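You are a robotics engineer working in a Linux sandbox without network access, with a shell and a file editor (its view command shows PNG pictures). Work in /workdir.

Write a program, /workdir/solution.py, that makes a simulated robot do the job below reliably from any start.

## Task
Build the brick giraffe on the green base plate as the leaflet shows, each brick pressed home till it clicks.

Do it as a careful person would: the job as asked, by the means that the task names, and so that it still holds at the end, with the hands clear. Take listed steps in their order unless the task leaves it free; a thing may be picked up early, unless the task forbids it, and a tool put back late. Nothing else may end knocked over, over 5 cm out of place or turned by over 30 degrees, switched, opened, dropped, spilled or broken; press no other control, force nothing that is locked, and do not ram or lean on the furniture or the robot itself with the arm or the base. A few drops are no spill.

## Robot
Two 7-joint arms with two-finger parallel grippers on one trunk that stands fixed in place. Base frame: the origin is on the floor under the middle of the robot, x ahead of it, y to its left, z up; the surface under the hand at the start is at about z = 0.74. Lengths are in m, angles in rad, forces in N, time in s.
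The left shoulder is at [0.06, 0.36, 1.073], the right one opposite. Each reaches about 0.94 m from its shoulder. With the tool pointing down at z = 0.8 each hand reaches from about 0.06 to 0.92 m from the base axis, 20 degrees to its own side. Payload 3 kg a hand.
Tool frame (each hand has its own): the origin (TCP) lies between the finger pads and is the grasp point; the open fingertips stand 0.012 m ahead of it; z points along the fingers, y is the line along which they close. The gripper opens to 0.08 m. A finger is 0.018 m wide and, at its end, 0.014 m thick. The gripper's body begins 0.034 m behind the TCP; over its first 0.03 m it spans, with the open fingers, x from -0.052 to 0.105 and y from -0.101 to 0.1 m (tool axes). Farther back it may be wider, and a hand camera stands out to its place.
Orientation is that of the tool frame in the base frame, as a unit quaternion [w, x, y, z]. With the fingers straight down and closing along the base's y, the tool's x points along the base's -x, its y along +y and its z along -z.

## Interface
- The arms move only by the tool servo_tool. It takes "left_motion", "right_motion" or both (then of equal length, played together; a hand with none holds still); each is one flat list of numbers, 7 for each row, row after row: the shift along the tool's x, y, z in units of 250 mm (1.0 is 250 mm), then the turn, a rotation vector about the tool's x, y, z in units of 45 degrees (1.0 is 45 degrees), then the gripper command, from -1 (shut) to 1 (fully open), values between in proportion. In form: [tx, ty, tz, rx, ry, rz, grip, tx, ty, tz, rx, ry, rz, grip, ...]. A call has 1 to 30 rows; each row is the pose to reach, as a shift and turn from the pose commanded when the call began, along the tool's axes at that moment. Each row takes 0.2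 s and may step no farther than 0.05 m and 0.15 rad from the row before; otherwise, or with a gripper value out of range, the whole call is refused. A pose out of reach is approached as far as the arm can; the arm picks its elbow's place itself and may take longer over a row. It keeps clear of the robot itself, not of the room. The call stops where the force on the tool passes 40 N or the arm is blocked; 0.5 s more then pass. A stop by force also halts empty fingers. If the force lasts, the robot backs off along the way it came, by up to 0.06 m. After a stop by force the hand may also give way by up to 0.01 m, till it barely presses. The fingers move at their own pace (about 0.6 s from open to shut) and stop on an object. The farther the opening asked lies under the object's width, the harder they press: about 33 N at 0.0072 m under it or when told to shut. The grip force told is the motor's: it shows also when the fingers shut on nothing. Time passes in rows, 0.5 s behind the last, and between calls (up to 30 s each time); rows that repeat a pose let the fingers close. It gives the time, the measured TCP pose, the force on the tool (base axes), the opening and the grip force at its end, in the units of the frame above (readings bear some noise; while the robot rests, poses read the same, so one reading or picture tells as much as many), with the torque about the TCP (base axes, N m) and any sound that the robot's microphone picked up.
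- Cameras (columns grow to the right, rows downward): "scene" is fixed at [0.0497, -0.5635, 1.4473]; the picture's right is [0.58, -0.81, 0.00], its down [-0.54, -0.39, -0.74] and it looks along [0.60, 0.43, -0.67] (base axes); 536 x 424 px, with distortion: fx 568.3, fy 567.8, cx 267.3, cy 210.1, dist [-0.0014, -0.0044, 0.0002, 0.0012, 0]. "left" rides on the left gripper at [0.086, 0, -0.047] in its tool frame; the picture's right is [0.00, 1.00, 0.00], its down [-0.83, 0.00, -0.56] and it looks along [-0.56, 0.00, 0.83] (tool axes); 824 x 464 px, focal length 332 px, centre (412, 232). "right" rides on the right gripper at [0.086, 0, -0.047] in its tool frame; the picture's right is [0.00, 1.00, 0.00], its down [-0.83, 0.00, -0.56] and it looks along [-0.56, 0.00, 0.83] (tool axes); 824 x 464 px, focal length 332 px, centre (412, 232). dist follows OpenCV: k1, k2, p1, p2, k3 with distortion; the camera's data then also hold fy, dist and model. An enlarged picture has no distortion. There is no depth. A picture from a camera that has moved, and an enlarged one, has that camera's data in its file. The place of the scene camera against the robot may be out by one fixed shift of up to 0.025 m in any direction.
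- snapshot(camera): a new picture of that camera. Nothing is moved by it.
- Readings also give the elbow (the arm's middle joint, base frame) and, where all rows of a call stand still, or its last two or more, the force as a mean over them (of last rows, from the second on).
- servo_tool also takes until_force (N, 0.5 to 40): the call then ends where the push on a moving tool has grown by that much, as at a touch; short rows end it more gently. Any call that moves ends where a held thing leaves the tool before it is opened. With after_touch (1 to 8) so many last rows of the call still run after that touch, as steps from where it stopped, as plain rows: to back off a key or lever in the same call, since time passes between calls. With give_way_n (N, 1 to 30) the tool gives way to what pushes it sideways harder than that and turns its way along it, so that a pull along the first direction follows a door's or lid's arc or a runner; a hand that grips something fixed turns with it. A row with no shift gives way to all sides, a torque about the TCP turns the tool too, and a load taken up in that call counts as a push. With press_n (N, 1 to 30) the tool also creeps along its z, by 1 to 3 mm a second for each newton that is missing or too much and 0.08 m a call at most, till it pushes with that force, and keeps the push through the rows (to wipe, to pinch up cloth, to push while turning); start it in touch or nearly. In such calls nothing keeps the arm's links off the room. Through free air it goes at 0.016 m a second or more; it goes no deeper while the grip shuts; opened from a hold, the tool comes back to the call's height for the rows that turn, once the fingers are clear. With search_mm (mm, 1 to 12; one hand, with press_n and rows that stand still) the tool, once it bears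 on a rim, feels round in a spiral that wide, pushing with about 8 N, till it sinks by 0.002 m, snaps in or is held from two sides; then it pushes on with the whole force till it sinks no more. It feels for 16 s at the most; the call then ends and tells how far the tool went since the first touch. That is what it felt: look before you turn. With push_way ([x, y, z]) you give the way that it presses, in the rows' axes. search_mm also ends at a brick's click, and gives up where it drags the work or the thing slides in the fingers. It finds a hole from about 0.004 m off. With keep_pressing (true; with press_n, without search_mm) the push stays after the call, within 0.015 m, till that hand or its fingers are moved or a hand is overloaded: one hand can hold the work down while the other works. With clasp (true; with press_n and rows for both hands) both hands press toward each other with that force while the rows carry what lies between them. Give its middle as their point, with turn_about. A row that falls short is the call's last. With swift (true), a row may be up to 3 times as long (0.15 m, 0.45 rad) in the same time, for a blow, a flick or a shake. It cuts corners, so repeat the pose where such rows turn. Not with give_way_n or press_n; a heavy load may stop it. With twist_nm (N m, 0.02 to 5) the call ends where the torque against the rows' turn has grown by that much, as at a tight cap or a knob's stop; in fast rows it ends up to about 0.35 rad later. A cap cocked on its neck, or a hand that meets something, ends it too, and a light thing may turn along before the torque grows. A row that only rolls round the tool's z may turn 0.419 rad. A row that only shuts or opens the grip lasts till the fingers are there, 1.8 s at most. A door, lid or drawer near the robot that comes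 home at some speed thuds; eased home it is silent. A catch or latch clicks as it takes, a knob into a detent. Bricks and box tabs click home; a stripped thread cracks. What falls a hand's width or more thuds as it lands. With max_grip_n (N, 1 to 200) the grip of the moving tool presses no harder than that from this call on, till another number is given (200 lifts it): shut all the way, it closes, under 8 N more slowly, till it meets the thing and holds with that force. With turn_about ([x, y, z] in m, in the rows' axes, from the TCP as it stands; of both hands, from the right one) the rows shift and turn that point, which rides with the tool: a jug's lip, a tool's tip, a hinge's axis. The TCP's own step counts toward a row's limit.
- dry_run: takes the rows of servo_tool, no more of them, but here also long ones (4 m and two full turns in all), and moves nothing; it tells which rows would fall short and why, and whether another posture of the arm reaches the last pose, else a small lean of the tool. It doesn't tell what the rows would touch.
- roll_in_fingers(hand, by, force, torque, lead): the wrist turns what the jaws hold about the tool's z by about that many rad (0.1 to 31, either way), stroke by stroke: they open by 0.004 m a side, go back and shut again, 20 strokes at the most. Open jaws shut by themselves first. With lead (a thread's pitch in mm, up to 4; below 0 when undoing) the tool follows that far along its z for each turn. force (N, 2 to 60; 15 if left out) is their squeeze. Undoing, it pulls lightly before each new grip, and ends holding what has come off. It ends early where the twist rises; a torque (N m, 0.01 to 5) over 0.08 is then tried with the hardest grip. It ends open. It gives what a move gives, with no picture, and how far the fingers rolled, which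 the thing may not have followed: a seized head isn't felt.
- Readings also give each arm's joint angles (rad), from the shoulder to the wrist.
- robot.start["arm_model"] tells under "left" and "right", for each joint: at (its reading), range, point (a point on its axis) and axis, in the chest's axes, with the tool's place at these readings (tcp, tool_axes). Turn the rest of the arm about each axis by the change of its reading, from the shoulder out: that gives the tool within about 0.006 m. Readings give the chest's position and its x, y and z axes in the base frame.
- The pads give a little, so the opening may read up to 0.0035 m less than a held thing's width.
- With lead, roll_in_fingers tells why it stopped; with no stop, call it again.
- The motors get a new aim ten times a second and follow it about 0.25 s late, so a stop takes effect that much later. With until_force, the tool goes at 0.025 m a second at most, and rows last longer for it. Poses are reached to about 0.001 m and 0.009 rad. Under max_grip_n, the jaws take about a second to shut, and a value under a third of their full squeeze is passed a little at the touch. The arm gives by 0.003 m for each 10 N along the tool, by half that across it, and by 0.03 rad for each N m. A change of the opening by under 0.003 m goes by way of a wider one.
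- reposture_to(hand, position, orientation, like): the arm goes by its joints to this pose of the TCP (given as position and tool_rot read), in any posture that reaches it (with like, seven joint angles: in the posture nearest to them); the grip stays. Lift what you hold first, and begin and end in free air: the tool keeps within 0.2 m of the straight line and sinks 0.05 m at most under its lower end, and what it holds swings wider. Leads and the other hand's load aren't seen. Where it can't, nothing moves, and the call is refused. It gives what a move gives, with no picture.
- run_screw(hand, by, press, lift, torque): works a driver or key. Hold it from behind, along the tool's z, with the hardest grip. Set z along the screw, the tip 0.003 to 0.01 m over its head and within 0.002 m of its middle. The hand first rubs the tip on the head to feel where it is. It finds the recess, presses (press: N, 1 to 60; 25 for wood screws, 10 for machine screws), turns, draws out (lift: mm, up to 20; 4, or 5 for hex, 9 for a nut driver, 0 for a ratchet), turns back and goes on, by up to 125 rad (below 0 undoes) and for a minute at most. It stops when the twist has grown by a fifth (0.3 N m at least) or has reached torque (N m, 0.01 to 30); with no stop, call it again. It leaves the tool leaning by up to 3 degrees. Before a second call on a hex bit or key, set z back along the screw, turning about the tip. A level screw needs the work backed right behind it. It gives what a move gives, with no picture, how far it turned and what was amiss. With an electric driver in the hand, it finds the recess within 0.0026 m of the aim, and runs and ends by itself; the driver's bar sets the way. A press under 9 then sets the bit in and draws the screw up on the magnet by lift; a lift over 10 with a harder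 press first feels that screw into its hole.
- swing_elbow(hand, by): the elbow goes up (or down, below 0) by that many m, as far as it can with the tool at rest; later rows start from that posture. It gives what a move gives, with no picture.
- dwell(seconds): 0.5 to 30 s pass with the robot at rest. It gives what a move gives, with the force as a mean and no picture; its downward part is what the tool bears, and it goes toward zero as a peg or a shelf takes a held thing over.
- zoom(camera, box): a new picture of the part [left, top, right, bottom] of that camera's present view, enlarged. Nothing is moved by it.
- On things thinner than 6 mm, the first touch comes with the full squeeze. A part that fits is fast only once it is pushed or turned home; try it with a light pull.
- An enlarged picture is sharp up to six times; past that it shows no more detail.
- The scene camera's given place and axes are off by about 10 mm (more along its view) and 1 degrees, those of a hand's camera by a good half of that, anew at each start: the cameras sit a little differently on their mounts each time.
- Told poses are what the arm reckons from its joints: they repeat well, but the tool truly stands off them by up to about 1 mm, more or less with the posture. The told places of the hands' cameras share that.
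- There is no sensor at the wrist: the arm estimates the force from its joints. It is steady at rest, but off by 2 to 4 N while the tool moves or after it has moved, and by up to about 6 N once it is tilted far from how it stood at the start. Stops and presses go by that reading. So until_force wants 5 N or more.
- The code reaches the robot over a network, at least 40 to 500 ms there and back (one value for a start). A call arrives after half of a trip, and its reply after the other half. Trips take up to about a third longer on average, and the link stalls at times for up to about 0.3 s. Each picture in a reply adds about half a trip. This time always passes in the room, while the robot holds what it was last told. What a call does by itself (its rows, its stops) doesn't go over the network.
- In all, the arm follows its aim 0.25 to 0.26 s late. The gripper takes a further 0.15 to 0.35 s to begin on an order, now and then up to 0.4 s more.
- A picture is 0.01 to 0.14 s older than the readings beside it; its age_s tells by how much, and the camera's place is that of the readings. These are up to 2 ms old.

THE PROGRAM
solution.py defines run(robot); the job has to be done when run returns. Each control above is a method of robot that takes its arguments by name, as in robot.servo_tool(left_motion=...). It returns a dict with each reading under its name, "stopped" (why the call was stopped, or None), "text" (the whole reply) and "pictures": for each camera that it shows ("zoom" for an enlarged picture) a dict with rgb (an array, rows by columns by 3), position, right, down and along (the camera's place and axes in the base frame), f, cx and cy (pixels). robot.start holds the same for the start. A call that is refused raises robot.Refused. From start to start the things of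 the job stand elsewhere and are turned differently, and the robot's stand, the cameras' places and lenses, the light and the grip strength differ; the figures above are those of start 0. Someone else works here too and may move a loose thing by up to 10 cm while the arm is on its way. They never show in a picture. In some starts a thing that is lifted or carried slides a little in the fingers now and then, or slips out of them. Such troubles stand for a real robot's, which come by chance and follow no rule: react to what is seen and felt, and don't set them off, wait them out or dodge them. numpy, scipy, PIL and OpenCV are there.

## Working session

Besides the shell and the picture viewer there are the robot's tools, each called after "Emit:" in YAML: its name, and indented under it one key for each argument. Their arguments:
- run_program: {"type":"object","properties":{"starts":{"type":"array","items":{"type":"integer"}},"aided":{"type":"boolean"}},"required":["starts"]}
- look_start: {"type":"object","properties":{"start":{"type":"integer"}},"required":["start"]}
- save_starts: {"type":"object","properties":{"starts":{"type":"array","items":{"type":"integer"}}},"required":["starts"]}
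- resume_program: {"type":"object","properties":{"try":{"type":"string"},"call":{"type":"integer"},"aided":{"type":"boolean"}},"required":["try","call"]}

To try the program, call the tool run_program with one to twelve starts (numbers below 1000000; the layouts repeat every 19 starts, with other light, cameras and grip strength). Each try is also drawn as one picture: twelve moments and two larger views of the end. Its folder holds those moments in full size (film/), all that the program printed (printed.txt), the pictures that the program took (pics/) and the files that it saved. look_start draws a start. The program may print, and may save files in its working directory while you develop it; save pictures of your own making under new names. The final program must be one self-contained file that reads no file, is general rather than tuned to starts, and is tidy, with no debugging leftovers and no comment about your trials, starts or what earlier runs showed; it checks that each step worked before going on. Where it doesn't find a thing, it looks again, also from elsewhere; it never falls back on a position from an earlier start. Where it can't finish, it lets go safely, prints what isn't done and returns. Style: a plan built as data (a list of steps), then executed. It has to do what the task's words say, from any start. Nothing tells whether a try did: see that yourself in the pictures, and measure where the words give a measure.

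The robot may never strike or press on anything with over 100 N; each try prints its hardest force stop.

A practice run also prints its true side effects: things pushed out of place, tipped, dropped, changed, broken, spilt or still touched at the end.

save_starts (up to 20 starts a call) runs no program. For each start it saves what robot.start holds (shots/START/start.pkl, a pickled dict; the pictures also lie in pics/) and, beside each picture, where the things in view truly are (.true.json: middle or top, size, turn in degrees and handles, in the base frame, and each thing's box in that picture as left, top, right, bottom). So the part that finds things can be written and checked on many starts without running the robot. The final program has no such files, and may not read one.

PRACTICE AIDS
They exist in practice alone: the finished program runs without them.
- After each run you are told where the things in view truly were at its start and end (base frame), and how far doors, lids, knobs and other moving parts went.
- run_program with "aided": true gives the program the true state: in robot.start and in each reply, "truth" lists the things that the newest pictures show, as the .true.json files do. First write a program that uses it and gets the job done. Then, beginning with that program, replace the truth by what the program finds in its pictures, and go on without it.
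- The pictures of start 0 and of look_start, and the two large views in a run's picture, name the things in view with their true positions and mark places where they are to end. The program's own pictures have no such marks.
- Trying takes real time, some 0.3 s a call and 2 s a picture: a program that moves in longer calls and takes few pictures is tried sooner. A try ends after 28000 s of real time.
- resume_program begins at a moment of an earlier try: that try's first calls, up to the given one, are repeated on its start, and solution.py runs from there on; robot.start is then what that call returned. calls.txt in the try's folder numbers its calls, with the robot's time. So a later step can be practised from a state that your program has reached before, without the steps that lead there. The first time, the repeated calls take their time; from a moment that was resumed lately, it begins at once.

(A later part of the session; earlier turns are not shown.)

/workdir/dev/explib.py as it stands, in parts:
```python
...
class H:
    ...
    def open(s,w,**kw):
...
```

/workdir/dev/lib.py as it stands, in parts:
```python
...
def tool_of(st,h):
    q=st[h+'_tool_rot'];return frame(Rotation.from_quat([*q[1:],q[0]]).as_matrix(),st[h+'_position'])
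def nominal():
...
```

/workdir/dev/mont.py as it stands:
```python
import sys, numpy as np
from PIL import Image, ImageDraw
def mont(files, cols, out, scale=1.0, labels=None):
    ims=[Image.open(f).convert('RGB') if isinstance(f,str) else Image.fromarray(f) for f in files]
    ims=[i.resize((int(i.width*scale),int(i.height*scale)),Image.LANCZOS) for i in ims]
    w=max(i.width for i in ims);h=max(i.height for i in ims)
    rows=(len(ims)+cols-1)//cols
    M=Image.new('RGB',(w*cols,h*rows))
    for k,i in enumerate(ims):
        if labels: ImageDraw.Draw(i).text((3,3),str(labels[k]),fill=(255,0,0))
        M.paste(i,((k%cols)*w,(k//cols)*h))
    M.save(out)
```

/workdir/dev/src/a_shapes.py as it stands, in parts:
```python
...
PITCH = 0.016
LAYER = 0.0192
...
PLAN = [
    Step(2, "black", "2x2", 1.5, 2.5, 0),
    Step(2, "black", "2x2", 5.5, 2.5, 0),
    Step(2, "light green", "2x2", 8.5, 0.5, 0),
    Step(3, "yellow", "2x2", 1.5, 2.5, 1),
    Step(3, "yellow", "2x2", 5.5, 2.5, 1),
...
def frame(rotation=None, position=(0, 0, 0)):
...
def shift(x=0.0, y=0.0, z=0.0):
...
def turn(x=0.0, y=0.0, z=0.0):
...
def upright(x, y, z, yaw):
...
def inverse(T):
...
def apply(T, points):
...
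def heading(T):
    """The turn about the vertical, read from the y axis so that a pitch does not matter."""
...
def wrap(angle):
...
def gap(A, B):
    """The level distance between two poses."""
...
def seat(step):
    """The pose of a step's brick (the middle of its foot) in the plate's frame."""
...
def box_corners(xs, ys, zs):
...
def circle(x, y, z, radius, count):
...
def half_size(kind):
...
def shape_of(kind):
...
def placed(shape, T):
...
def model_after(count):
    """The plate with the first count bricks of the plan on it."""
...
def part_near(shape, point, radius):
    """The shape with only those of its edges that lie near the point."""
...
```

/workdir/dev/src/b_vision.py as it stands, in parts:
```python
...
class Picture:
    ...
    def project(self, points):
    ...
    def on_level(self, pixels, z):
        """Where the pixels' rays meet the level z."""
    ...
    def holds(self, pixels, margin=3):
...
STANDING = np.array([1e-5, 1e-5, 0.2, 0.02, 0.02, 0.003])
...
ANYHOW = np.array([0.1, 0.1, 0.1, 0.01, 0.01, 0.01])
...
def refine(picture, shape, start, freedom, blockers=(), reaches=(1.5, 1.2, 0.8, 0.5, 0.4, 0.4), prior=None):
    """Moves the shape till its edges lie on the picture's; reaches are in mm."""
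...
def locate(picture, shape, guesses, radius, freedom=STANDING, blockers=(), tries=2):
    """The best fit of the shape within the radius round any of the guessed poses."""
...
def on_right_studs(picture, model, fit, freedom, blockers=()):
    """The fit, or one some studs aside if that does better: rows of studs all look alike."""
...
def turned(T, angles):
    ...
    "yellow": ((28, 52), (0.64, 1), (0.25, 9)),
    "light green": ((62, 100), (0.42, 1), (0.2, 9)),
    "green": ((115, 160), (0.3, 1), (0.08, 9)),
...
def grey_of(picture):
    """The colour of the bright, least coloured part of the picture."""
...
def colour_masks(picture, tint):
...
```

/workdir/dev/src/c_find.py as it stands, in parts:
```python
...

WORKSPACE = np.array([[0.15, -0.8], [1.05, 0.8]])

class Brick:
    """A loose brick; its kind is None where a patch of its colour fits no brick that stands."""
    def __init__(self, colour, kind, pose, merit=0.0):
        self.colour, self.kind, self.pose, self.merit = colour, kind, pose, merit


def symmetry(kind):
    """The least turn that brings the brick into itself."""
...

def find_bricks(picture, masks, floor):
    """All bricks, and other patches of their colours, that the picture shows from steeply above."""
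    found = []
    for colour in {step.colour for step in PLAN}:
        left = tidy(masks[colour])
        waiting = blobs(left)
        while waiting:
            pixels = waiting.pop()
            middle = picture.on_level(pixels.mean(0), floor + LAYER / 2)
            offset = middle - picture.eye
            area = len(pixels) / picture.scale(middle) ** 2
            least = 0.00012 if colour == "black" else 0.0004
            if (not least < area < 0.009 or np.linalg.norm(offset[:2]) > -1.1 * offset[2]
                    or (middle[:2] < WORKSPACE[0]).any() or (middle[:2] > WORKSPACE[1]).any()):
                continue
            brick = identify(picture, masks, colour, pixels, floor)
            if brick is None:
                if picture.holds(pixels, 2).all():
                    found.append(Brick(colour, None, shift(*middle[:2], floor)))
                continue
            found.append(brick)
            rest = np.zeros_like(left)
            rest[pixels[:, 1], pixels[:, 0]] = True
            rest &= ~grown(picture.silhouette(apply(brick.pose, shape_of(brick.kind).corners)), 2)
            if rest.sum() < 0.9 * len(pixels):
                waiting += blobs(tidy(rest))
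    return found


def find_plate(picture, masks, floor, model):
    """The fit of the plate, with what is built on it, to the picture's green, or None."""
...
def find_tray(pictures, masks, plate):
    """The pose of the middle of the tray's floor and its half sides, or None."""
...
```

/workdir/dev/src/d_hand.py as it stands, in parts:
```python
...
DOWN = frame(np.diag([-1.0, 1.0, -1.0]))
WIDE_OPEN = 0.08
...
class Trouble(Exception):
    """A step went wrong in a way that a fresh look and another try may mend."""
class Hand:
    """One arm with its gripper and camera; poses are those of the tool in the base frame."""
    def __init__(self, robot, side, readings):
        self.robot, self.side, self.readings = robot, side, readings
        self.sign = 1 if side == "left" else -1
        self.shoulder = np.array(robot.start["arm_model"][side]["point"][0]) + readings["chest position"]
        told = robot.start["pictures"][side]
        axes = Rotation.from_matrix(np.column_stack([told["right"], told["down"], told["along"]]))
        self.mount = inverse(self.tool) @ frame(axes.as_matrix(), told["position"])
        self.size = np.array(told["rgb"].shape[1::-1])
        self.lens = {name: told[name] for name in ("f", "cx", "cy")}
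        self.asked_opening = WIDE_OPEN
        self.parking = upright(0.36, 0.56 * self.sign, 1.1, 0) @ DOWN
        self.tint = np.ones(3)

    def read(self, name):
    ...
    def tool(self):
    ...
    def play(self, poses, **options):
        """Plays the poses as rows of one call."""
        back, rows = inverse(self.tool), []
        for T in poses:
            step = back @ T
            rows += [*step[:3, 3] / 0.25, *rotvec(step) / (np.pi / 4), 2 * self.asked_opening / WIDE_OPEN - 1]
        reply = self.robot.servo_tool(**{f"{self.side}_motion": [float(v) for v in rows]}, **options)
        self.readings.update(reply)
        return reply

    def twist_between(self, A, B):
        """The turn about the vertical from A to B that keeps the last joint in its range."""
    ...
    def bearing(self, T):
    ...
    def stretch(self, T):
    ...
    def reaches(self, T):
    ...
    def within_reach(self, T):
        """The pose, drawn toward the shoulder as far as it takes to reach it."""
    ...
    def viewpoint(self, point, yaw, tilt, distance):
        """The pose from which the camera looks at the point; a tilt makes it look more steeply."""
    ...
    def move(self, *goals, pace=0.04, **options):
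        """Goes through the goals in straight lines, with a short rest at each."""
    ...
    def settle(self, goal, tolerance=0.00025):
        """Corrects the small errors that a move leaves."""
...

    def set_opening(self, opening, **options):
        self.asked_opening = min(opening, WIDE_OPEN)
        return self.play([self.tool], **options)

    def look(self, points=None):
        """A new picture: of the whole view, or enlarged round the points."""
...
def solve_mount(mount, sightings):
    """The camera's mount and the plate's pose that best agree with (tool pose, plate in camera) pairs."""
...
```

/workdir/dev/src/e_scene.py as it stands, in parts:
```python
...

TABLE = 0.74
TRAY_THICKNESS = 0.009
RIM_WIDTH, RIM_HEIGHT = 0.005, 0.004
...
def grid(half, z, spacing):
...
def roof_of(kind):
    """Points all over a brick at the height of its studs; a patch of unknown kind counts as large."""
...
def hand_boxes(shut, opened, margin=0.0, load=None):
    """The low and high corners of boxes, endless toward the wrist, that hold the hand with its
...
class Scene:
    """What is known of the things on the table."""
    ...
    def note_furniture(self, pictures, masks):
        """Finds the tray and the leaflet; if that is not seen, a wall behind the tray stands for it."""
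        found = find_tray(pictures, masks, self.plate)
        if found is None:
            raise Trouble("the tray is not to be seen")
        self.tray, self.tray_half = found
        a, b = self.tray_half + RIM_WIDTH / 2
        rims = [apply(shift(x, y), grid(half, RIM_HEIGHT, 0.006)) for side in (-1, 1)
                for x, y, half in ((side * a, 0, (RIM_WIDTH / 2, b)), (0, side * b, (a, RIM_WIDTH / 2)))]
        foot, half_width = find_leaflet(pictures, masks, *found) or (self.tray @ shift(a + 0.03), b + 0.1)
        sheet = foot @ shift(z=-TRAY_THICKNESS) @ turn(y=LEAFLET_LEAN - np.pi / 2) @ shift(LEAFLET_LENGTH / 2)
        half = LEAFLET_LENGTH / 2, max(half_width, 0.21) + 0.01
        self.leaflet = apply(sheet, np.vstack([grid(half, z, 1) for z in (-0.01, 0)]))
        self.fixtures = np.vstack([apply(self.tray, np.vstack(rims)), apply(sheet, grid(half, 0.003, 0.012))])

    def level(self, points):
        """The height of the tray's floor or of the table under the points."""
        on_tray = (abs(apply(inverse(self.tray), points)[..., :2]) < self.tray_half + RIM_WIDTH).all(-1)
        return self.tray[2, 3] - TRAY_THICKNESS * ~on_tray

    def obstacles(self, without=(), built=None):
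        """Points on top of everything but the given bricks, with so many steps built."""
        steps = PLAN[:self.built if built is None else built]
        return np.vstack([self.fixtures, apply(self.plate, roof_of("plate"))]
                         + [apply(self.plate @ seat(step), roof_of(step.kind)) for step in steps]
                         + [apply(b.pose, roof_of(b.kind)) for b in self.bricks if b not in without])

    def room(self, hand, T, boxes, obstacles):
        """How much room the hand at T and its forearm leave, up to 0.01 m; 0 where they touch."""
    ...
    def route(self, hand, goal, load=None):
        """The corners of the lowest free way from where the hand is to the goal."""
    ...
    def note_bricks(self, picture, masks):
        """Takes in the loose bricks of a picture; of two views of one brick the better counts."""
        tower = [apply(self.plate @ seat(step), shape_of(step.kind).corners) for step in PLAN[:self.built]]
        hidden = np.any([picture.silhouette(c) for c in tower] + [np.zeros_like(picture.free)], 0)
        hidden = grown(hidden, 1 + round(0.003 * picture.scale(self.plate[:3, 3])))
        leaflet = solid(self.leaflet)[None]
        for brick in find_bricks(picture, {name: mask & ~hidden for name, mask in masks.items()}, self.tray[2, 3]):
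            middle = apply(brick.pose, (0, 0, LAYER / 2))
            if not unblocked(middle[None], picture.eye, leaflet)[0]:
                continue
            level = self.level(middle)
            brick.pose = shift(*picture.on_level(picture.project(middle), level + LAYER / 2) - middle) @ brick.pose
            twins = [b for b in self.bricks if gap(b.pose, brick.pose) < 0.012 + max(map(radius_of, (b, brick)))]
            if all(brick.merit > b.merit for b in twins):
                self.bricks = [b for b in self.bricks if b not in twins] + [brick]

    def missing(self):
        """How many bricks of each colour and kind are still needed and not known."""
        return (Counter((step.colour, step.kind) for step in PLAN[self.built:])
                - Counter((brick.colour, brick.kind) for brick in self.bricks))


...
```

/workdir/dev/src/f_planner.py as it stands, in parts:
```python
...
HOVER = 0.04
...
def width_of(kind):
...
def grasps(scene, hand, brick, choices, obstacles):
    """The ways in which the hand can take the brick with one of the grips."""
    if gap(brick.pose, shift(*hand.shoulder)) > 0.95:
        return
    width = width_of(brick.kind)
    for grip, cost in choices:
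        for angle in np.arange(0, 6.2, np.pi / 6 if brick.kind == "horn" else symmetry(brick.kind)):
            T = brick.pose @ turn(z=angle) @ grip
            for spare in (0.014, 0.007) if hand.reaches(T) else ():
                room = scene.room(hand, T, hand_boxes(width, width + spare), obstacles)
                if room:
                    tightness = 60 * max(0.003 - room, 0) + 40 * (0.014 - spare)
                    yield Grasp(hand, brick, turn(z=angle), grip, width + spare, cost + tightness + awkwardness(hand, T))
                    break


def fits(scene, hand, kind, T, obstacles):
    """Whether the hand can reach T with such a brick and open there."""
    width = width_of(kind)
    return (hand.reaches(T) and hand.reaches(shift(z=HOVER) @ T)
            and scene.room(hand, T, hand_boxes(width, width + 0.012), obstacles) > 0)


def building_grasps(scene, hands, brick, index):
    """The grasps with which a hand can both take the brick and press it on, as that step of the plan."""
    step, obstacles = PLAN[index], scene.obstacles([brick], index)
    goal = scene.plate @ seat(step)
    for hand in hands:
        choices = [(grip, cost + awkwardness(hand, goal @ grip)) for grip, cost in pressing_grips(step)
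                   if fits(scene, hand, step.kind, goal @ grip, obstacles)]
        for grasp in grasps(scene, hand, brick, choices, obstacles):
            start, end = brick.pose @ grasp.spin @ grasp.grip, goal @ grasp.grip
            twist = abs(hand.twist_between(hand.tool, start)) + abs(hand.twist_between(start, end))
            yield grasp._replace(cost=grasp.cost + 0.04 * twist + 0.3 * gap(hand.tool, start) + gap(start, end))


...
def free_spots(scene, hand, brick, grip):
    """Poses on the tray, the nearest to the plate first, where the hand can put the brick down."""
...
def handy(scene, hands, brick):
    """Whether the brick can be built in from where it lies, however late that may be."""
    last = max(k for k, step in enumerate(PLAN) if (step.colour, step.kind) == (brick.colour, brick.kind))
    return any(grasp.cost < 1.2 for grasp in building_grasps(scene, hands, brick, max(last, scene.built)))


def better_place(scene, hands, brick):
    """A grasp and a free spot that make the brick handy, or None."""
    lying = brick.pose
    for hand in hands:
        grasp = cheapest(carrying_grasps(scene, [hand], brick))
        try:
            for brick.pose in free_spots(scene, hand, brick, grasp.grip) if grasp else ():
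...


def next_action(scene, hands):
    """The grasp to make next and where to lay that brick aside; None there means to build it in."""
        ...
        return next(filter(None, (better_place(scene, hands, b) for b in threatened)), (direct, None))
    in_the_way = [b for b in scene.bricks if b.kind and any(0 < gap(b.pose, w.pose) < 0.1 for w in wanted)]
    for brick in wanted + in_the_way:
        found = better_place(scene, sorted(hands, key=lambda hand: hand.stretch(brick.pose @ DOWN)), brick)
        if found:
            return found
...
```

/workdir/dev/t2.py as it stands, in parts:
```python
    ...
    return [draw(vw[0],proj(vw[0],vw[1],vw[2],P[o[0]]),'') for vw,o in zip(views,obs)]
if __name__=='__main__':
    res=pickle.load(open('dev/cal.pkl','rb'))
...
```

View /workdir/dev/m1.png

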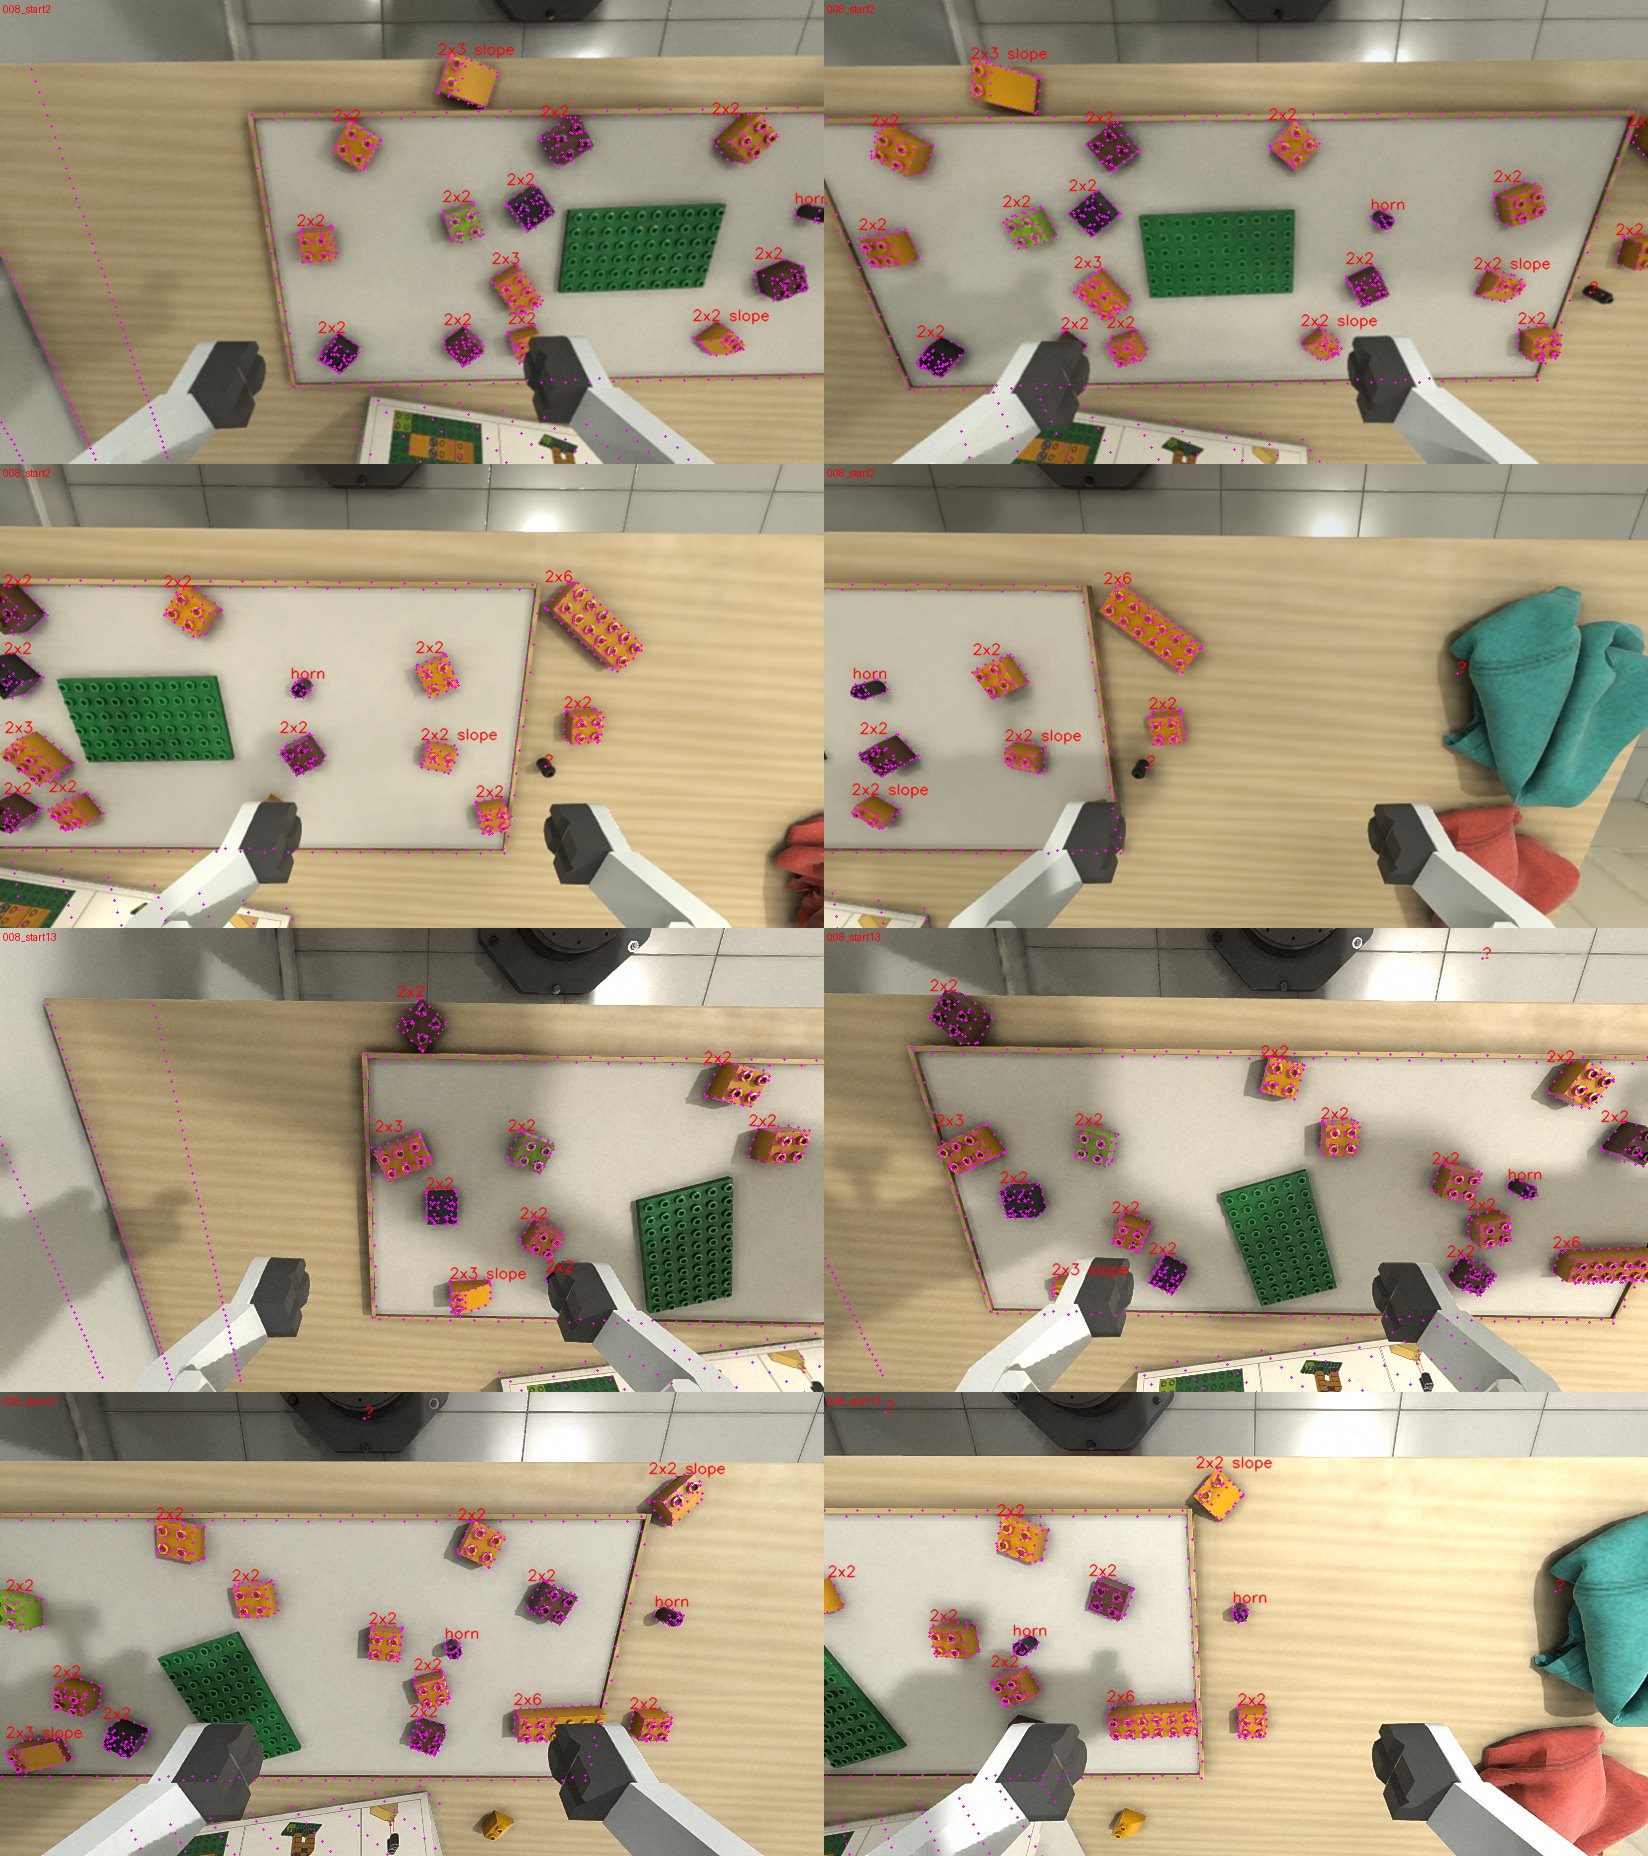

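```bash
cd /workdir && python3 - <<'E'
p='dev/src/c_find.py';s=open(p).read()
s=s.replace('''def find_bricks(picture, masks, floor):
    """All bricks, and other patches of their colours, that the picture shows from steeply above."""''','''def find_bricks(picture, masks, level):
    """All bricks, and other patches of their colours, that the picture shows from steeply above;
    level gives the height of the ground under a point."""''')
s=s.replace('''            middle = picture.on_level(pixels.mean(0), floor + LAYER / 2)
            offset''','''            floor = level(picture.on_level(pixels.mean(0), TABLE + LAYER))
            middle = picture.on_level(pixels.mean(0), floor + LAYER / 2)
            offset''')
s=s.replace('WORKSPACE = ','TABLE = 0.74\nWORKSPACE = ')
open(p,'w').write(s)
p='dev/src/e_scene.py';s=open(p).read()
s=s.replace('TABLE = 0.74\n','')
s=s.replace('''masks.items()}, self.tray[2, 3]):''','''masks.items()}, self.level):''')
s=s.replace('''            level = self.level(middle)
            brick.pose = shift(*picture.on_level(picture.project(middle), level + LAYER / 2) - middle) @ brick.pose
''','''            brick.pose = self.grounded(picture, brick.pose)
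''')
s=s.replace('''    def obstacles(self''','''    def grounded(self, picture, pose):
        """A brick's pose, slid along the line of sight till it stands on the ground."""
        middle = apply(pose, (0, 0, LAYER / 2))
        return shift(*picture.on_level(picture.project(middle), self.level(middle) + LAYER / 2) - middle) @ pose

    def parking(self, hand):
        """A place to wait over the tray's end, where neither the other arm nor a wall is."""
        y = self.tray[1, 3] + hand.sign * (self.tray_half[1] + 0.05)
        return upright(0.46, np.clip(y, -0.5, 0.5), 1.1, 0) @ DOWN

    def obstacles(self''')
s=s.replace('''    def missing(self):
        """How many bricks of each colour and kind are still needed and not known."""
        return (Counter((step.colour, step.kind) for step in PLAN[self.built:])
                - Counter((brick.colour, brick.kind) for brick in self.bricks))
''','''    def stock(self):
        """For each colour and kind, how many more bricks are known than the plan still needs."""
        stock = Counter((brick.colour, brick.kind) for brick in self.bricks)
        stock.subtract((step.colour, step.kind) for step in PLAN[self.built:])
        return stock

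    def doubtful(self):
        """The patches and spare bricks that have the colour of a missing brick, the likeliest first."""
        stock = self.stock()
        colours = {colour for colour, _ in -stock}
        found = [b for b in self.bricks if b.colour in colours and stock[b.colour, b.kind] > 0
                 and (abs(apply(inverse(self.tray), b.pose[:3, 3])[:2]) < self.tray_half + 0.25).all()]
        return sorted(found, key=lambda b: (b.merit, gap(b.pose, self.tray)))
''')
open(p,'w').write(s)
p='dev/src/d_hand.py';s=open(p).read()
s=s.replace('''        self.parking = upright(0.36, 0.56 * self.sign, 1.1, 0) @ DOWN
''','')
s=s.replace('''        reply = self.robot.servo_tool(**{f"{self.side}_motion": [float(v) for v in rows]}, **options)
''','''        try:
            reply = self.robot.servo_tool(**{f"{self.side}_motion": [float(v) for v in rows]}, **options)
        except self.robot.Refused as refusal:
            raise Trouble(f"a move was refused: {refusal}") from None
''')
s=s.replace('''    def set_opening(self, opening, **options):
        self.asked_opening = min(opening, WIDE_OPEN)
        return self.play([self.tool], **options)
''','''    def shut(self):
        self.asked_opening = 0
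        self.play([self.tool])

    def let_go(self, opening):
        """Opens the fingers and then draws them up."""
        self.asked_opening = min(opening, WIDE_OPEN)
        self.play([self.tool] + self.path(self.tool, shift(z=0.045) @ self.tool, pace=0.02))
''')
open(p,'w').write(s)
p='dev/src/f_planner.py';s=open(p).read()
s=s.replace('''    return any(grasp.cost < 1.2 for grasp in building_grasps(scene, hands, brick, max(last, scene.built)))''','''    return any(building_grasps(scene, hands, brick, max(last, scene.built)))''')
s=s.replace('''    lying = brick.pose
    for hand in hands:''','''    lying = brick.pose
    for hand in sorted(hands, key=lambda hand: hand.stretch(lying @ DOWN)):''')
s=s.replace('''    in_the_way = [b for b in scene.bricks if b.kind and any(0 < gap(b.pose, w.pose) < 0.1 for w in wanted)]
    for brick in wanted + in_the_way:
        found = better_place(scene, sorted(hands, key=lambda hand: hand.stretch(brick.pose @ DOWN)), brick)
''','''    others = [(min(gap(b.pose, w.pose) for w in wanted), b) for b in scene.bricks if b.kind and b not in wanted]
    in_the_way = [b for distance, b in sorted(others, key=lambda other: other[0]) if distance < 0.09]
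    for brick in wanted + in_the_way:
        found = better_place(scene, hands, brick)
''')
s=s.replace('''    for hand in hands:
        choices = [(grip, cost + awk''','''    for hand in hands:
        choices = [(grip, cost + awk''')
s=s.replace('''    if gap(brick.pose, shift(*hand.shoulder)) > 0.95:
        return
''','''    if gap(brick.pose, shift(*hand.shoulder)) > 0.95 or not scene.open_to(hand, brick.pose):
        return
''')
s=s.replace('''    return (hand.reaches(T) and hand.reaches(shift(z=HOVER) @ T)''','''    return (hand.reaches(T) and hand.reaches(shift(z=HOVER) @ T) and scene.open_to(hand, T)''')
open(p,'w').write(s)
p='dev/src/e_scene.py';s=open(p).read()
s=s.replace('''    def obstacles(self''','''    def open_to(self, hand, pose):
        """Whether the place lies well clear of where the other hand waits."""
        return hand.sign * (pose[1, 3] - self.tray[1, 3]) > 0.24 - self.tray_half[1]

    def obstacles(self''')
open(p,'w').write(s)
E
cat > dev/src/g_builder.py <<'E'


# ------------------------------------------------------------------------------- doing the job

OVERVIEWS = [(0.48, 0.2), (0.58, 0.17), (0.4, 0.25)]
CALIBRATION_VIEWS = np.radians([(-115, -10), (-45, 25), (35, 20), (115, 0)])
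LOOK_ALIKES = [("2x2", "2x2 slope"), ("2x3", "2x3 slope")]
TRIES = 6


class Load:
    """A brick in a hand, with its pose in the tool's frame."""

    def __init__(self, hand, brick, hold):
        self.hand, self.brick, self.hold = hand, brick, hold
        self.shape, self.width = shape_of(brick.kind), width_of(brick.kind)

    @property
    def pose(self):
        return self.hand.tool @ self.hold

    @property
    def gripped(self):
        return abs(self.hand.opening - self.width) < 0.004

    def tool_for(self, pose):
        return pose @ inverse(self.hold)


class Builder:
    def __init__(self, robot):
        readings = dict(robot.start)
        self.hands = [Hand(robot, side, readings) for side in ("left", "right")]
        self.scene = None
        self.load = None

    # Moving

    def travel(self, hand, goal):
        """Moves the hand to the goal by a free way, with the other arm out of it."""
        for other in self.hands:
            if other is not hand:
                self.park(other)
        self.follow_route(hand, goal)

    def park(self, hand):
        if gap(hand.tool, self.scene.parking(hand)) > 0.03 or hand.tool[2, 3] < 1.05:
            self.follow_route(hand, self.scene.parking(hand))

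    def follow_route(self, hand, goal):
        loaded = self.load and self.load.hand is hand
        corners = apply(self.load.hold, self.load.shape.corners) if loaded else None
        reply = hand.move(*self.scene.route(hand, goal, corners))
        if loaded and not self.load.gripped:
            raise Trouble("the brick slipped out of the fingers")
        if reply["stopped"] or np.linalg.norm(hand.tool[:3, 3] - goal[:3, 3]) > 0.015:
            raise Trouble(f"the {hand.side} hand did not get where it was sent")

    def view_from(self, hand, pose):
        """A picture from the pose, or from as near it as there is room and reach."""
        boxes, obstacles = hand_boxes(0, WIDE_OPEN, 0.02), self.scene.obstacles()
        while not self.scene.room(hand, hand.within_reach(pose), boxes, obstacles):
            pose = shift(z=0.01) @ pose
        hand.asked_opening = WIDE_OPEN
        self.travel(hand, hand.within_reach(pose))
        return hand.look()

    def view_of(self, point, tilt, distance):
        """A picture of the point by the nearer hand, and its colour masks."""
        hand = min(self.hands, key=lambda hand: np.linalg.norm(point - hand.shoulder))
        picture = self.view_from(hand, hand.viewpoint(point, 0, tilt, distance))
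        return picture, colour_masks(picture, hand.tint)

    # Looking

    def prepare(self):
        self.take_bearings()
        for hand in sorted(self.hands, key=lambda hand: -gap(self.scene.plate, shift(*hand.shoulder))):
            self.calibrate(hand)
        self.survey()

    def take_bearings(self):
        """Finds the plate, the tray and the leaflet from high above."""
        pictures, masks, floor = [], [], TABLE + TRAY_THICKNESS
        for x, y in OVERVIEWS:
            for hand in self.hands:
                hand.move(shift(z=max(1.1 - hand.tool[2, 3], 0)) @ hand.tool,
                          upright(x, y * hand.sign, 1.1, 0) @ turn(y=0.26) @ DOWN)
            fits = []
            for hand in self.hands:
                pictures.append(hand.look())
                hand.tint = grey_of(pictures[-1])
                masks.append(colour_masks(pictures[-1], hand.tint))
                fits.append(find_plate(pictures[-1], masks[-1], floor, model_after(0)))
            if any(fits):
                plate = max(filter(None, fits), key=merit_of).pose
                scene = Scene(upright(*plate[:2, 3], floor, heading(plate)))
                if scene.note_furniture(pictures, masks):
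                    self.scene = scene
                    return
        raise Trouble("the base plate on its tray is not to be seen")

    def calibrate(self, hand):
        """Finds how the camera sits on the hand from four views of the plate."""
        scene, model, sightings = self.scene, model_after(0), []
        guesses = [shift(z=z) @ T for z in (-0.009, -0.003, 0.003, 0.009) for T in turned(scene.plate, (-0.015, 0.015))]
        for angle, tilt in CALIBRATION_VIEWS:
            yaw = hand.bearing(scene.plate) - hand.sign * (np.pi / 4 + angle)
            picture = self.view_from(hand, hand.viewpoint(scene.plate[:3, 3], yaw, tilt, 0.19))
            fit = on_right_studs(picture, model, locate(picture, model, guesses, 0.016, ANYHOW, tries=3), ANYHOW)
            if fit.support > 0.55:
                sightings.append((picture.tool, inverse(picture.camera) @ fit.pose))
        if len(sightings) < 3:
            raise Trouble("the base plate is not where it was seen")
        mount, plate, misfit = solve_mount(hand.mount, sightings)
        if misfit > 2:
            raise Trouble("the views of the base plate disagree")
        hand.mount, scene.plate = mount, plate

    def survey(self):
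        """Finds everything anew; while bricks are missing it looks more closely and from farther on."""
        scene = self.scene
        lanes = np.linspace(-0.28, 0.44, 4)
        if gap(self.hands[0].tool, scene.parking(self.hands[0])) > 0.03:
            lanes = lanes[::-1]
        views = [self.view_of(apply(scene.tray, (-0.04, y, 0)), 0.26, 0.35) for y in lanes]
        scene.note_plate(views)
        scene.note_furniture(*zip(*views))
        scene.bricks = []
        for view in views:
            scene.note_bricks(*view)
        self.clear_up_doubts()
        for y in lanes[::-1]:
            if -scene.stock():
                scene.note_bricks(*self.view_of(apply(scene.tray, (0.12, y, 0)), 0.4, 0.33))
                self.clear_up_doubts()

    def clear_up_doubts(self):
        scene = self.scene
        for brick in scene.doubtful()[:6]:
            if brick in scene.doubtful() and not brick.checked:
                view = self.view_of(brick.pose[:3, 3], 0.3, 0.19)
                scene.bricks.remove(brick)
                scene.note_bricks(*view)
                for found in scene.bricks:
                    found.checked |= gap(found.pose, brick.pose) < 0.03

    def pinpoint(self, hand, brick):
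        """Measures a loose brick from just above it, and makes sure of its kind."""
        reach = np.linalg.norm(half_size(brick.kind)) + 0.015
        picture = hand.look(apply(brick.pose, box_corners((-reach, reach), (-reach, reach), (0, LAYER))))
        fit = locate(picture, shape_of(brick.kind), turned(brick.pose, (0, -0.06, 0.06)), 0.012)
        if fit.support < 0.5:
            raise Trouble("the brick is not where it was seen")
        for kind in next((kinds for kinds in LOOK_ALIKES if brick.kind in kinds), ()):
            for angle in np.arange(0, symmetry(kind) - 0.1, np.pi / 2 if "2x2" in kind else np.pi):
                rival = refine(picture, shape_of(kind), fit.pose @ turn(z=angle), STANDING)
                if rival.support > fit.support + 0.05:
                    brick.kind, brick.pose = kind, self.scene.grounded(picture, rival.pose)
                    return False
        brick.pose = self.scene.grounded(picture, fit.pose)
        return True

    def sight(self, step):
        """Measures, in one picture, the brick in the hand and the model under it."""
        scene, load = self.scene, self.load
        round_seat = apply(scene.plate @ seat(step), box_corners((-0.035, 0.035), (-0.03, 0.03), (-LAYER, 0)))
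        picture = load.hand.look(np.vstack([round_seat, apply(load.pose, load.shape.corners)]) if step.layer else None)
        fit = locate(picture, load.shape, [load.pose], 0.004, ANYHOW)
        if fit.support < 0.7:
            slid = [picture.tool @ shift(z=z) @ turn(y=pitch) @ load.hold
                    for z in (-0.003, 0, 0.003, 0.006, 0.009) for pitch in np.arange(-0.4, 0.45, 0.1)]
            fit = max(fit, locate(picture, load.shape, slid, 0.008, ANYHOW, tries=4), key=lambda f: f.support)
        if fit.support < 0.45 or not load.gripped:
            raise Trouble("the brick in the hand is not to be made out")
        load.hold = inverse(picture.tool) @ fit.pose
        model = part_near(model_after(scene.built), seat(step)[:3, 3], 0.07 if step.layer else 0.2)
        blockers = [placed(load.shape, fit.pose).solids]
        fit = locate(picture, model, [scene.plate], 0.006, STANDING, blockers)
        if step.layer == 0:
            fit = on_right_studs(picture, model, fit, STANDING, blockers)
        if fit.support < 0.55:
            raise Trouble("the model is not where it was")
        scene.plate = fit.pose

    # Handling

    def pick(self, grasp):
        """Takes the brick; gives False where it turns out to be of another kind."""
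        hand, brick = grasp.hand, grasp.brick
        hand.asked_opening = grasp.opening
        self.travel(hand, shift(z=0.03) @ brick.pose @ grasp.spin @ grasp.grip)
        if not self.pinpoint(hand, brick):
            return False
        goal = brick.pose @ grasp.spin @ grasp.grip
        if hand.move(shift(z=0.021) @ goal, goal, pace=0.011, until_force=9)["stopped"]:
            raise Trouble("the fingers met something on the way down")
        hand.shut()
        self.load = Load(hand, brick, inverse(hand.tool) @ brick.pose @ grasp.spin)
        self.scene.bricks.remove(brick)
        if not self.load.gripped:
            raise Trouble("the fingers did not get hold of the brick")
        return True

    def lay_down(self, pose):
        load = self.load
        goal = load.tool_for(pose)
        self.travel(load.hand, shift(z=0.015) @ goal)
        load.hand.move(shift(z=-0.003) @ goal, pace=0.003, until_force=6)
        load.brick.pose = upright(*load.pose[:2, 3], pose[2, 3], heading(pose))
        self.scene.bricks.append(load.brick)
        self.release()

    def release(self):
        load, self.load = self.load, None
        load.hand.let_go(max(load.width, load.hand.opening) + 0.012)

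    def lower(self, step):
        """Sets the brick on its studs, coming down a little aside of any neighbour; gives the reply."""
        scene, load = self.scene, self.load
        goal = load.tool_for(scene.plate @ seat(step))
        if not load.hand.reaches(goal) or goal[2, 2] > -np.cos(0.3):
            raise Trouble("the brick sits too badly in the fingers")
        aside = np.zeros(3)
        for other in PLAN[:scene.built]:
            way = scene.plate[:3, :3] @ (seat(step) - seat(other))[:3, 3]
            if other.layer == step.layer and np.linalg.norm(way) < 2.5 * PITCH:
                aside += 0.002 * way / np.linalg.norm(way)
        over = [shift(*aside) @ shift(z=z) @ goal for z in (0.028, 0.009)] if aside.any() else []
        reply = load.hand.move(*over, shift(z=0.007) @ goal, pace=0.011, until_force=9)
        if reply["stopped"]:
            return reply
        load.hand.settle(shift(z=0.007) @ goal)
        return load.hand.move(shift(z=-0.002) @ goal, pace=0.0015, until_force=6)

    def height_over(self, step):
        return (inverse(self.scene.plate @ seat(step)) @ self.load.pose)[2, 3]

    def press(self, step, search):
        """Presses the brick that rests on its studs, ever harder; tells whether it clicked home."""
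        hand, clicked = self.load.hand, False
        for force, options in [(20, {}), (30, {})] + search * [(25, {"search_mm": 3})]:
            down = [float(v) for v in -hand.tool[2, :3]]
            clicked |= clicks(hand.play([hand.tool] * 8, press_n=force, push_way=down, **options))
            if clicked and self.height_over(step) < 0.001:
                break
        return clicked

    def build_in(self, step):
        scene, load = self.scene, self.load
        for attempt in range(3):
            self.travel(load.hand, shift(z=HOVER) @ load.tool_for(scene.plate @ seat(step)))
            self.sight(step)
            clicked = clicks(self.lower(step))
            if self.height_over(step) < 0.006:
                clicked |= self.press(step, search=attempt == 2)
            if clicked:
                scene.built += 1
                self.release()
                return
            load.hand.move(shift(z=0.03) @ load.hand.tool, pace=0.01)
        raise Trouble("the brick does not click home")

    def carry_out(self, step):
        """Does one step of the plan, first laying aside any brick that has to be moved."""
        for _ in range(8):
            grasp, spot = next_action(self.scene, self.hands)
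            if not self.pick(grasp):
                continue
            if spot is None:
                return self.build_in(step)
            self.lay_down(spot)
        raise Trouble("no brick comes to hand")

    def free_hands(self):
        """Lays down what a hand still holds."""
        load = self.load
        if load and load.gripped:
            spot = next(free_spots(self.scene, load.hand, load.brick, inverse(load.hold)), None)
            if spot is not None:
                self.lay_down(spot)
        if self.load:
            self.release()

    def recover(self):
        self.free_hands()
        self.survey()

    def withdraw(self):
        if self.scene:
            self.free_hands()
            for hand in self.hands:
                self.park(hand)


def clicks(reply):
    return "click" in str(reply.get("heard"))


def persist(action, recovery=None):
    """Tries the action till it works, with the recovery between tries; tells whether it did."""
    for attempt in range(TRIES):
        try:
            if attempt and recovery:
                recovery()
            action()
            return True
        except Trouble as trouble:
            print(f"  trouble: {trouble}")
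    return False


def run(robot):
    builder, done = Builder(robot), 0
    if persist(builder.prepare):
        for step in PLAN:
            if not persist(functools.partial(builder.carry_out, step), builder.recover):
                break
            done += 1
    persist(builder.withdraw)
    for step in PLAN[done:]:
        print(f"not done: leaflet step {step.number}, {step.colour} {step.kind}")
    print(f"{done} of {len(PLAN)} bricks clicked home")
E
python3 - <<'E'
p='/workdir/dev/src/e_scene.py';s=open(p).read()
s=s.replace('''        """Finds the tray and the leaflet; if that is not seen, a wall behind the tray stands for it."""
        found = find_tray(pictures, masks, self.plate)
        if found is None:
            raise Trouble("the tray is not to be seen")
''','''        """Finds the tray, and tells whether it did, and the leaflet; where that is not seen, a wide
        one right behind the tray stands for it."""
        found = find_tray(pictures, masks, self.plate)
        if found is None:
            return False
''')
s=s.replace('''apply(sheet, grid(half, 0.003, 0.012))])
''','''apply(sheet, grid(half, 0.003, 0.012))])
        return True

    def note_plate(self, views):
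        """Follows the plate if the pictures, with their masks, show that it has been moved."""
        model = model_after(self.built)
        fits = [find_plate(*view, self.plate[2, 3], model) for view in views
                if view[0].holds(view[0].project(self.plate[:3, 3]), 0)]
        if any(fits):
            pose = max(filter(None, fits), key=merit_of).pose
            if self.built == 0 and pose[:3, 0] @ self.plate[:3, 0] < 0:
                pose = pose @ turn(z=np.pi)
            if gap(pose, self.plate) > 0.003 or abs(wrap(heading(pose) - heading(self.plate))) > 0.03:
                self.plate = upright(*pose[:2, 3], self.plate[2, 3], heading(pose))
''')
open(p,'w').write(s)
p='/workdir/dev/src/c_find.py';s=open(p).read()
s=s.replace('''        self.colour, self.kind, self.pose, self.merit = colour, kind, pose, merit
''','''        self.colour, self.kind, self.pose, self.merit = colour, kind, pose, merit
        self.checked = False
''')
open(p,'w').write(s)
E
cat > dev/simplan.py <<'E'
import sys,pickle,time,glob;sys.path.insert(0,'dev')
from lib import *
class R:
    def __init__(s,n): s.start=pickle.load(open(f'shots/{n}/start.pkl','rb'))
def put(h,T):
    h.readings[h.side+'_position']=list(T[:3,3]);q=Rotation.from_matrix(T[:3,:3]).as_quat();h.readings[h.side+'_tool_rot']=[q[3],*q[:3]]
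def load(path,key='scene'):
    n=int(path.split('start')[1].split('/')[0])%19
    L=pickle.load(open(path,'rb'));b=Builder(R(n));sc=Scene(L[key]['plate']);vars(sc).update(L[key])
    sc.bricks=[Brick(x['colour'],x['kind'],x['pose'],x['merit']) for x in L[key]['bricks']];b.scene=sc
    return n,b,sc
def simulate(b,sc):
    out=[];t=time.time()
    for h in b.hands: put(h,sc.parking(h))
    try:
        while sc.built<len(PLAN) and len(out)<45:
            step=PLAN[sc.built];g,spot=next_action(sc,b.hands);h=g.hand
            for o in b.hands:
                if o is not h: put(o,sc.parking(o))
            T=g.brick.pose@g.spin@g.grip;sc.route(h,shift(z=.03)@T);put(h,T);sc.bricks.remove(g.brick)
            goal=(sc.plate@seat(step) if spot is None else spot)@g.grip
            sc.route(h,shift(z=.04)@goal,apply(inverse(g.grip),shape_of(g.brick.kind).corners));put(h,shift(z=.04)@goal)
            pitch=round(np.degrees(np.arccos(min(1,-g.grip[2,2]))))
            tag=('' if abs(g.grip[2,3]-.018)<1e-4 else f'h{g.grip[2,3]*1e3:.0f}')+(f'p{pitch}' if pitch else '')+('n' if g.opening<width_of(g.brick.kind)+.01 else '')
            if spot is None: sc.built+=1;out.append(h.side[0].upper()+tag)
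            else: g.brick.pose=spot;sc.bricks.append(g.brick);out.append(f'({h.side[0]} {g.brick.kind} {tag})')
    except Trouble as e: out.append(f'TROUBLE {sc.built} {e}')
    return ' '.join(out),round(time.time()-t,1)
if __name__=='__main__':
    for path in sys.argv[1:]:
        n,b,sc=load(path)
        if len(sc.bricks)>5: print(n,*simulate(b,sc))
E
python3 dev/simplan.py runs/008_start*/log.pkl
```

```text
0 R R R R R R R L L R L L L L L L R R L L 3.1
1 R R R R R R L L L R L L L (l 2x2 h26p11) L L (l 2x2 h26) L R R L L 5.2
10 L R R R R L R L R R L L L L (l 2x2 p23) L L TROUBLE 16 no yellow 2x3 can be taken 14.4
12 R R R R R (r 2x3 slope p11) R (r 2x2 h26) R (l 2x6 ) R (l 2x2 ) (r horn h22p11) R R (l 2x2 slope h22p23) R Rn (l 2x2 slope h26) R (l 2x2 ) R (l 2x2 ) R TROUBLE 15 no yellow 2x2 can be taken 7.2
13 R R R R R R L L L L (l 2x2 slope h26) L L TROUBLE 12 no yellow 2x2 slope is to be seen 2.3
2 R R R R R (r 2x3 h26) R L L R R R R L L L L Rh21 (r 2x3 slope h26) R L TROUBLE 19 no black horn is to be seen 3.3
3 R R R L R R L L L L L L L (r horn h22) R (r 2x2 h26) R (l 2x2 p11) L R R R L 5.1
5 (r 2x2 p11) R R R R R (l 2x2 p11) R (l 2x2 ) R (l 2x6 ) R (l 2x2 ) R R (l 2x2 slope p11) R R (l 2x2 slope ) R (l horn h22p11) (l 2x3 slope ) TROUBLE 13 no yellow 2x2 can be taken 8.0
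6 R R R R R L R (l 2x6 h22p11) L L R L L L L L L R (r 2x3 slope h26p11) R L (l horn p11) L 6.7
8 R R R R R R (r 2x3 slope h26) L L L R L L TROUBLE 12 no yellow 2x2 slope can be taken 3.8
```

```bash
cd /workdir && cat > dev/top.py <<'E'
import sys;sys.path.insert(0,'dev')
from simplan import *
from mont import mont
def draw(sc,hands,S=900):
    im=np.full((int(.75*S),int(1.3*S),3),235,'u1')
    px=lambda P:np.round(np.column_stack([(.65-P[:,1])*S,(1.0-P[:,0])*S])).astype(np.int32)
    for u in px(sc.fixtures): cv2.circle(im,tuple(map(int,u)),1,(120,120,120),-1)
    for h in hands:
        for r in(.77,.85): cv2.circle(im,tuple(map(int,px(h.shoulder[None])[0])),int(r*S),(200,160,255),1)
    C={'yellow':(230,170,0),'black':(0,0,0),'brown':(120,60,20),'light green':(130,220,0)}
    cv2.fillConvexPoly(im,cv2.convexHull(px(apply(sc.plate,roof_of('plate')))),(0,130,40))
    for s in PLAN[:sc.built]: cv2.fillConvexPoly(im,cv2.convexHull(px(apply(sc.plate@seat(s),roof_of(s.kind)))),C[s.colour])
    for b in sc.bricks:
        cv2.fillConvexPoly(im,cv2.convexHull(px(apply(b.pose,roof_of(b.kind)))),C[b.colour])
        cv2.putText(im,str(b.kind),tuple(map(int,px(b.pose[None,:3,3])[0]+[14,0])),0,.4,(255,0,0),1,cv2.LINE_AA)
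        if b.kind and 'slope' in b.kind: cv2.line(im,*[tuple(map(int,u)) for u in px(apply(b.pose,[(0,0,0),(.03,0,0)]))],(0,0,255),1)
    return im
if __name__=='__main__':
    ims=[];lab=[]
    for path in sys.argv[1:]:
        n,b,sc=load(path);r=simulate(b,sc);print(n,*r);ims.append(draw(sc,b.hands));lab.append(n)
    mont(ims,2,'dev/m1.png',.8,lab)
E
python3 dev/top.py runs/008_start{10,12,5,8}/log.pkl
```

```text
10 L R R R R L R L R R L L L L (l 2x2 p23) L L TROUBLE 16 no yellow 2x3 can be taken 16.4
12 R R R R R (r 2x3 slope p11) R (r 2x2 h26) R (l 2x6 ) R (l 2x2 ) (r horn h22p11) R R (l 2x2 slope h22p23) R Rn (l 2x2 slope h26) R (l 2x2 ) R (l 2x2 ) R TROUBLE 15 no yellow 2x2 can be taken 7.8
5 (r 2x2 p11) R R R R R (l 2x2 p11) R (l 2x2 ) R (l 2x6 ) R (l 2x2 ) R R (l 2x2 slope p11) R R (l 2x2 slope ) R (l horn h22p11) (l 2x3 slope ) TROUBLE 13 no yellow 2x2 can be taken 8.7
8 R R R R R R (r 2x3 slope h26) L L L R L L TROUBLE 12 no yellow 2x2 slope can be taken 4.0
```

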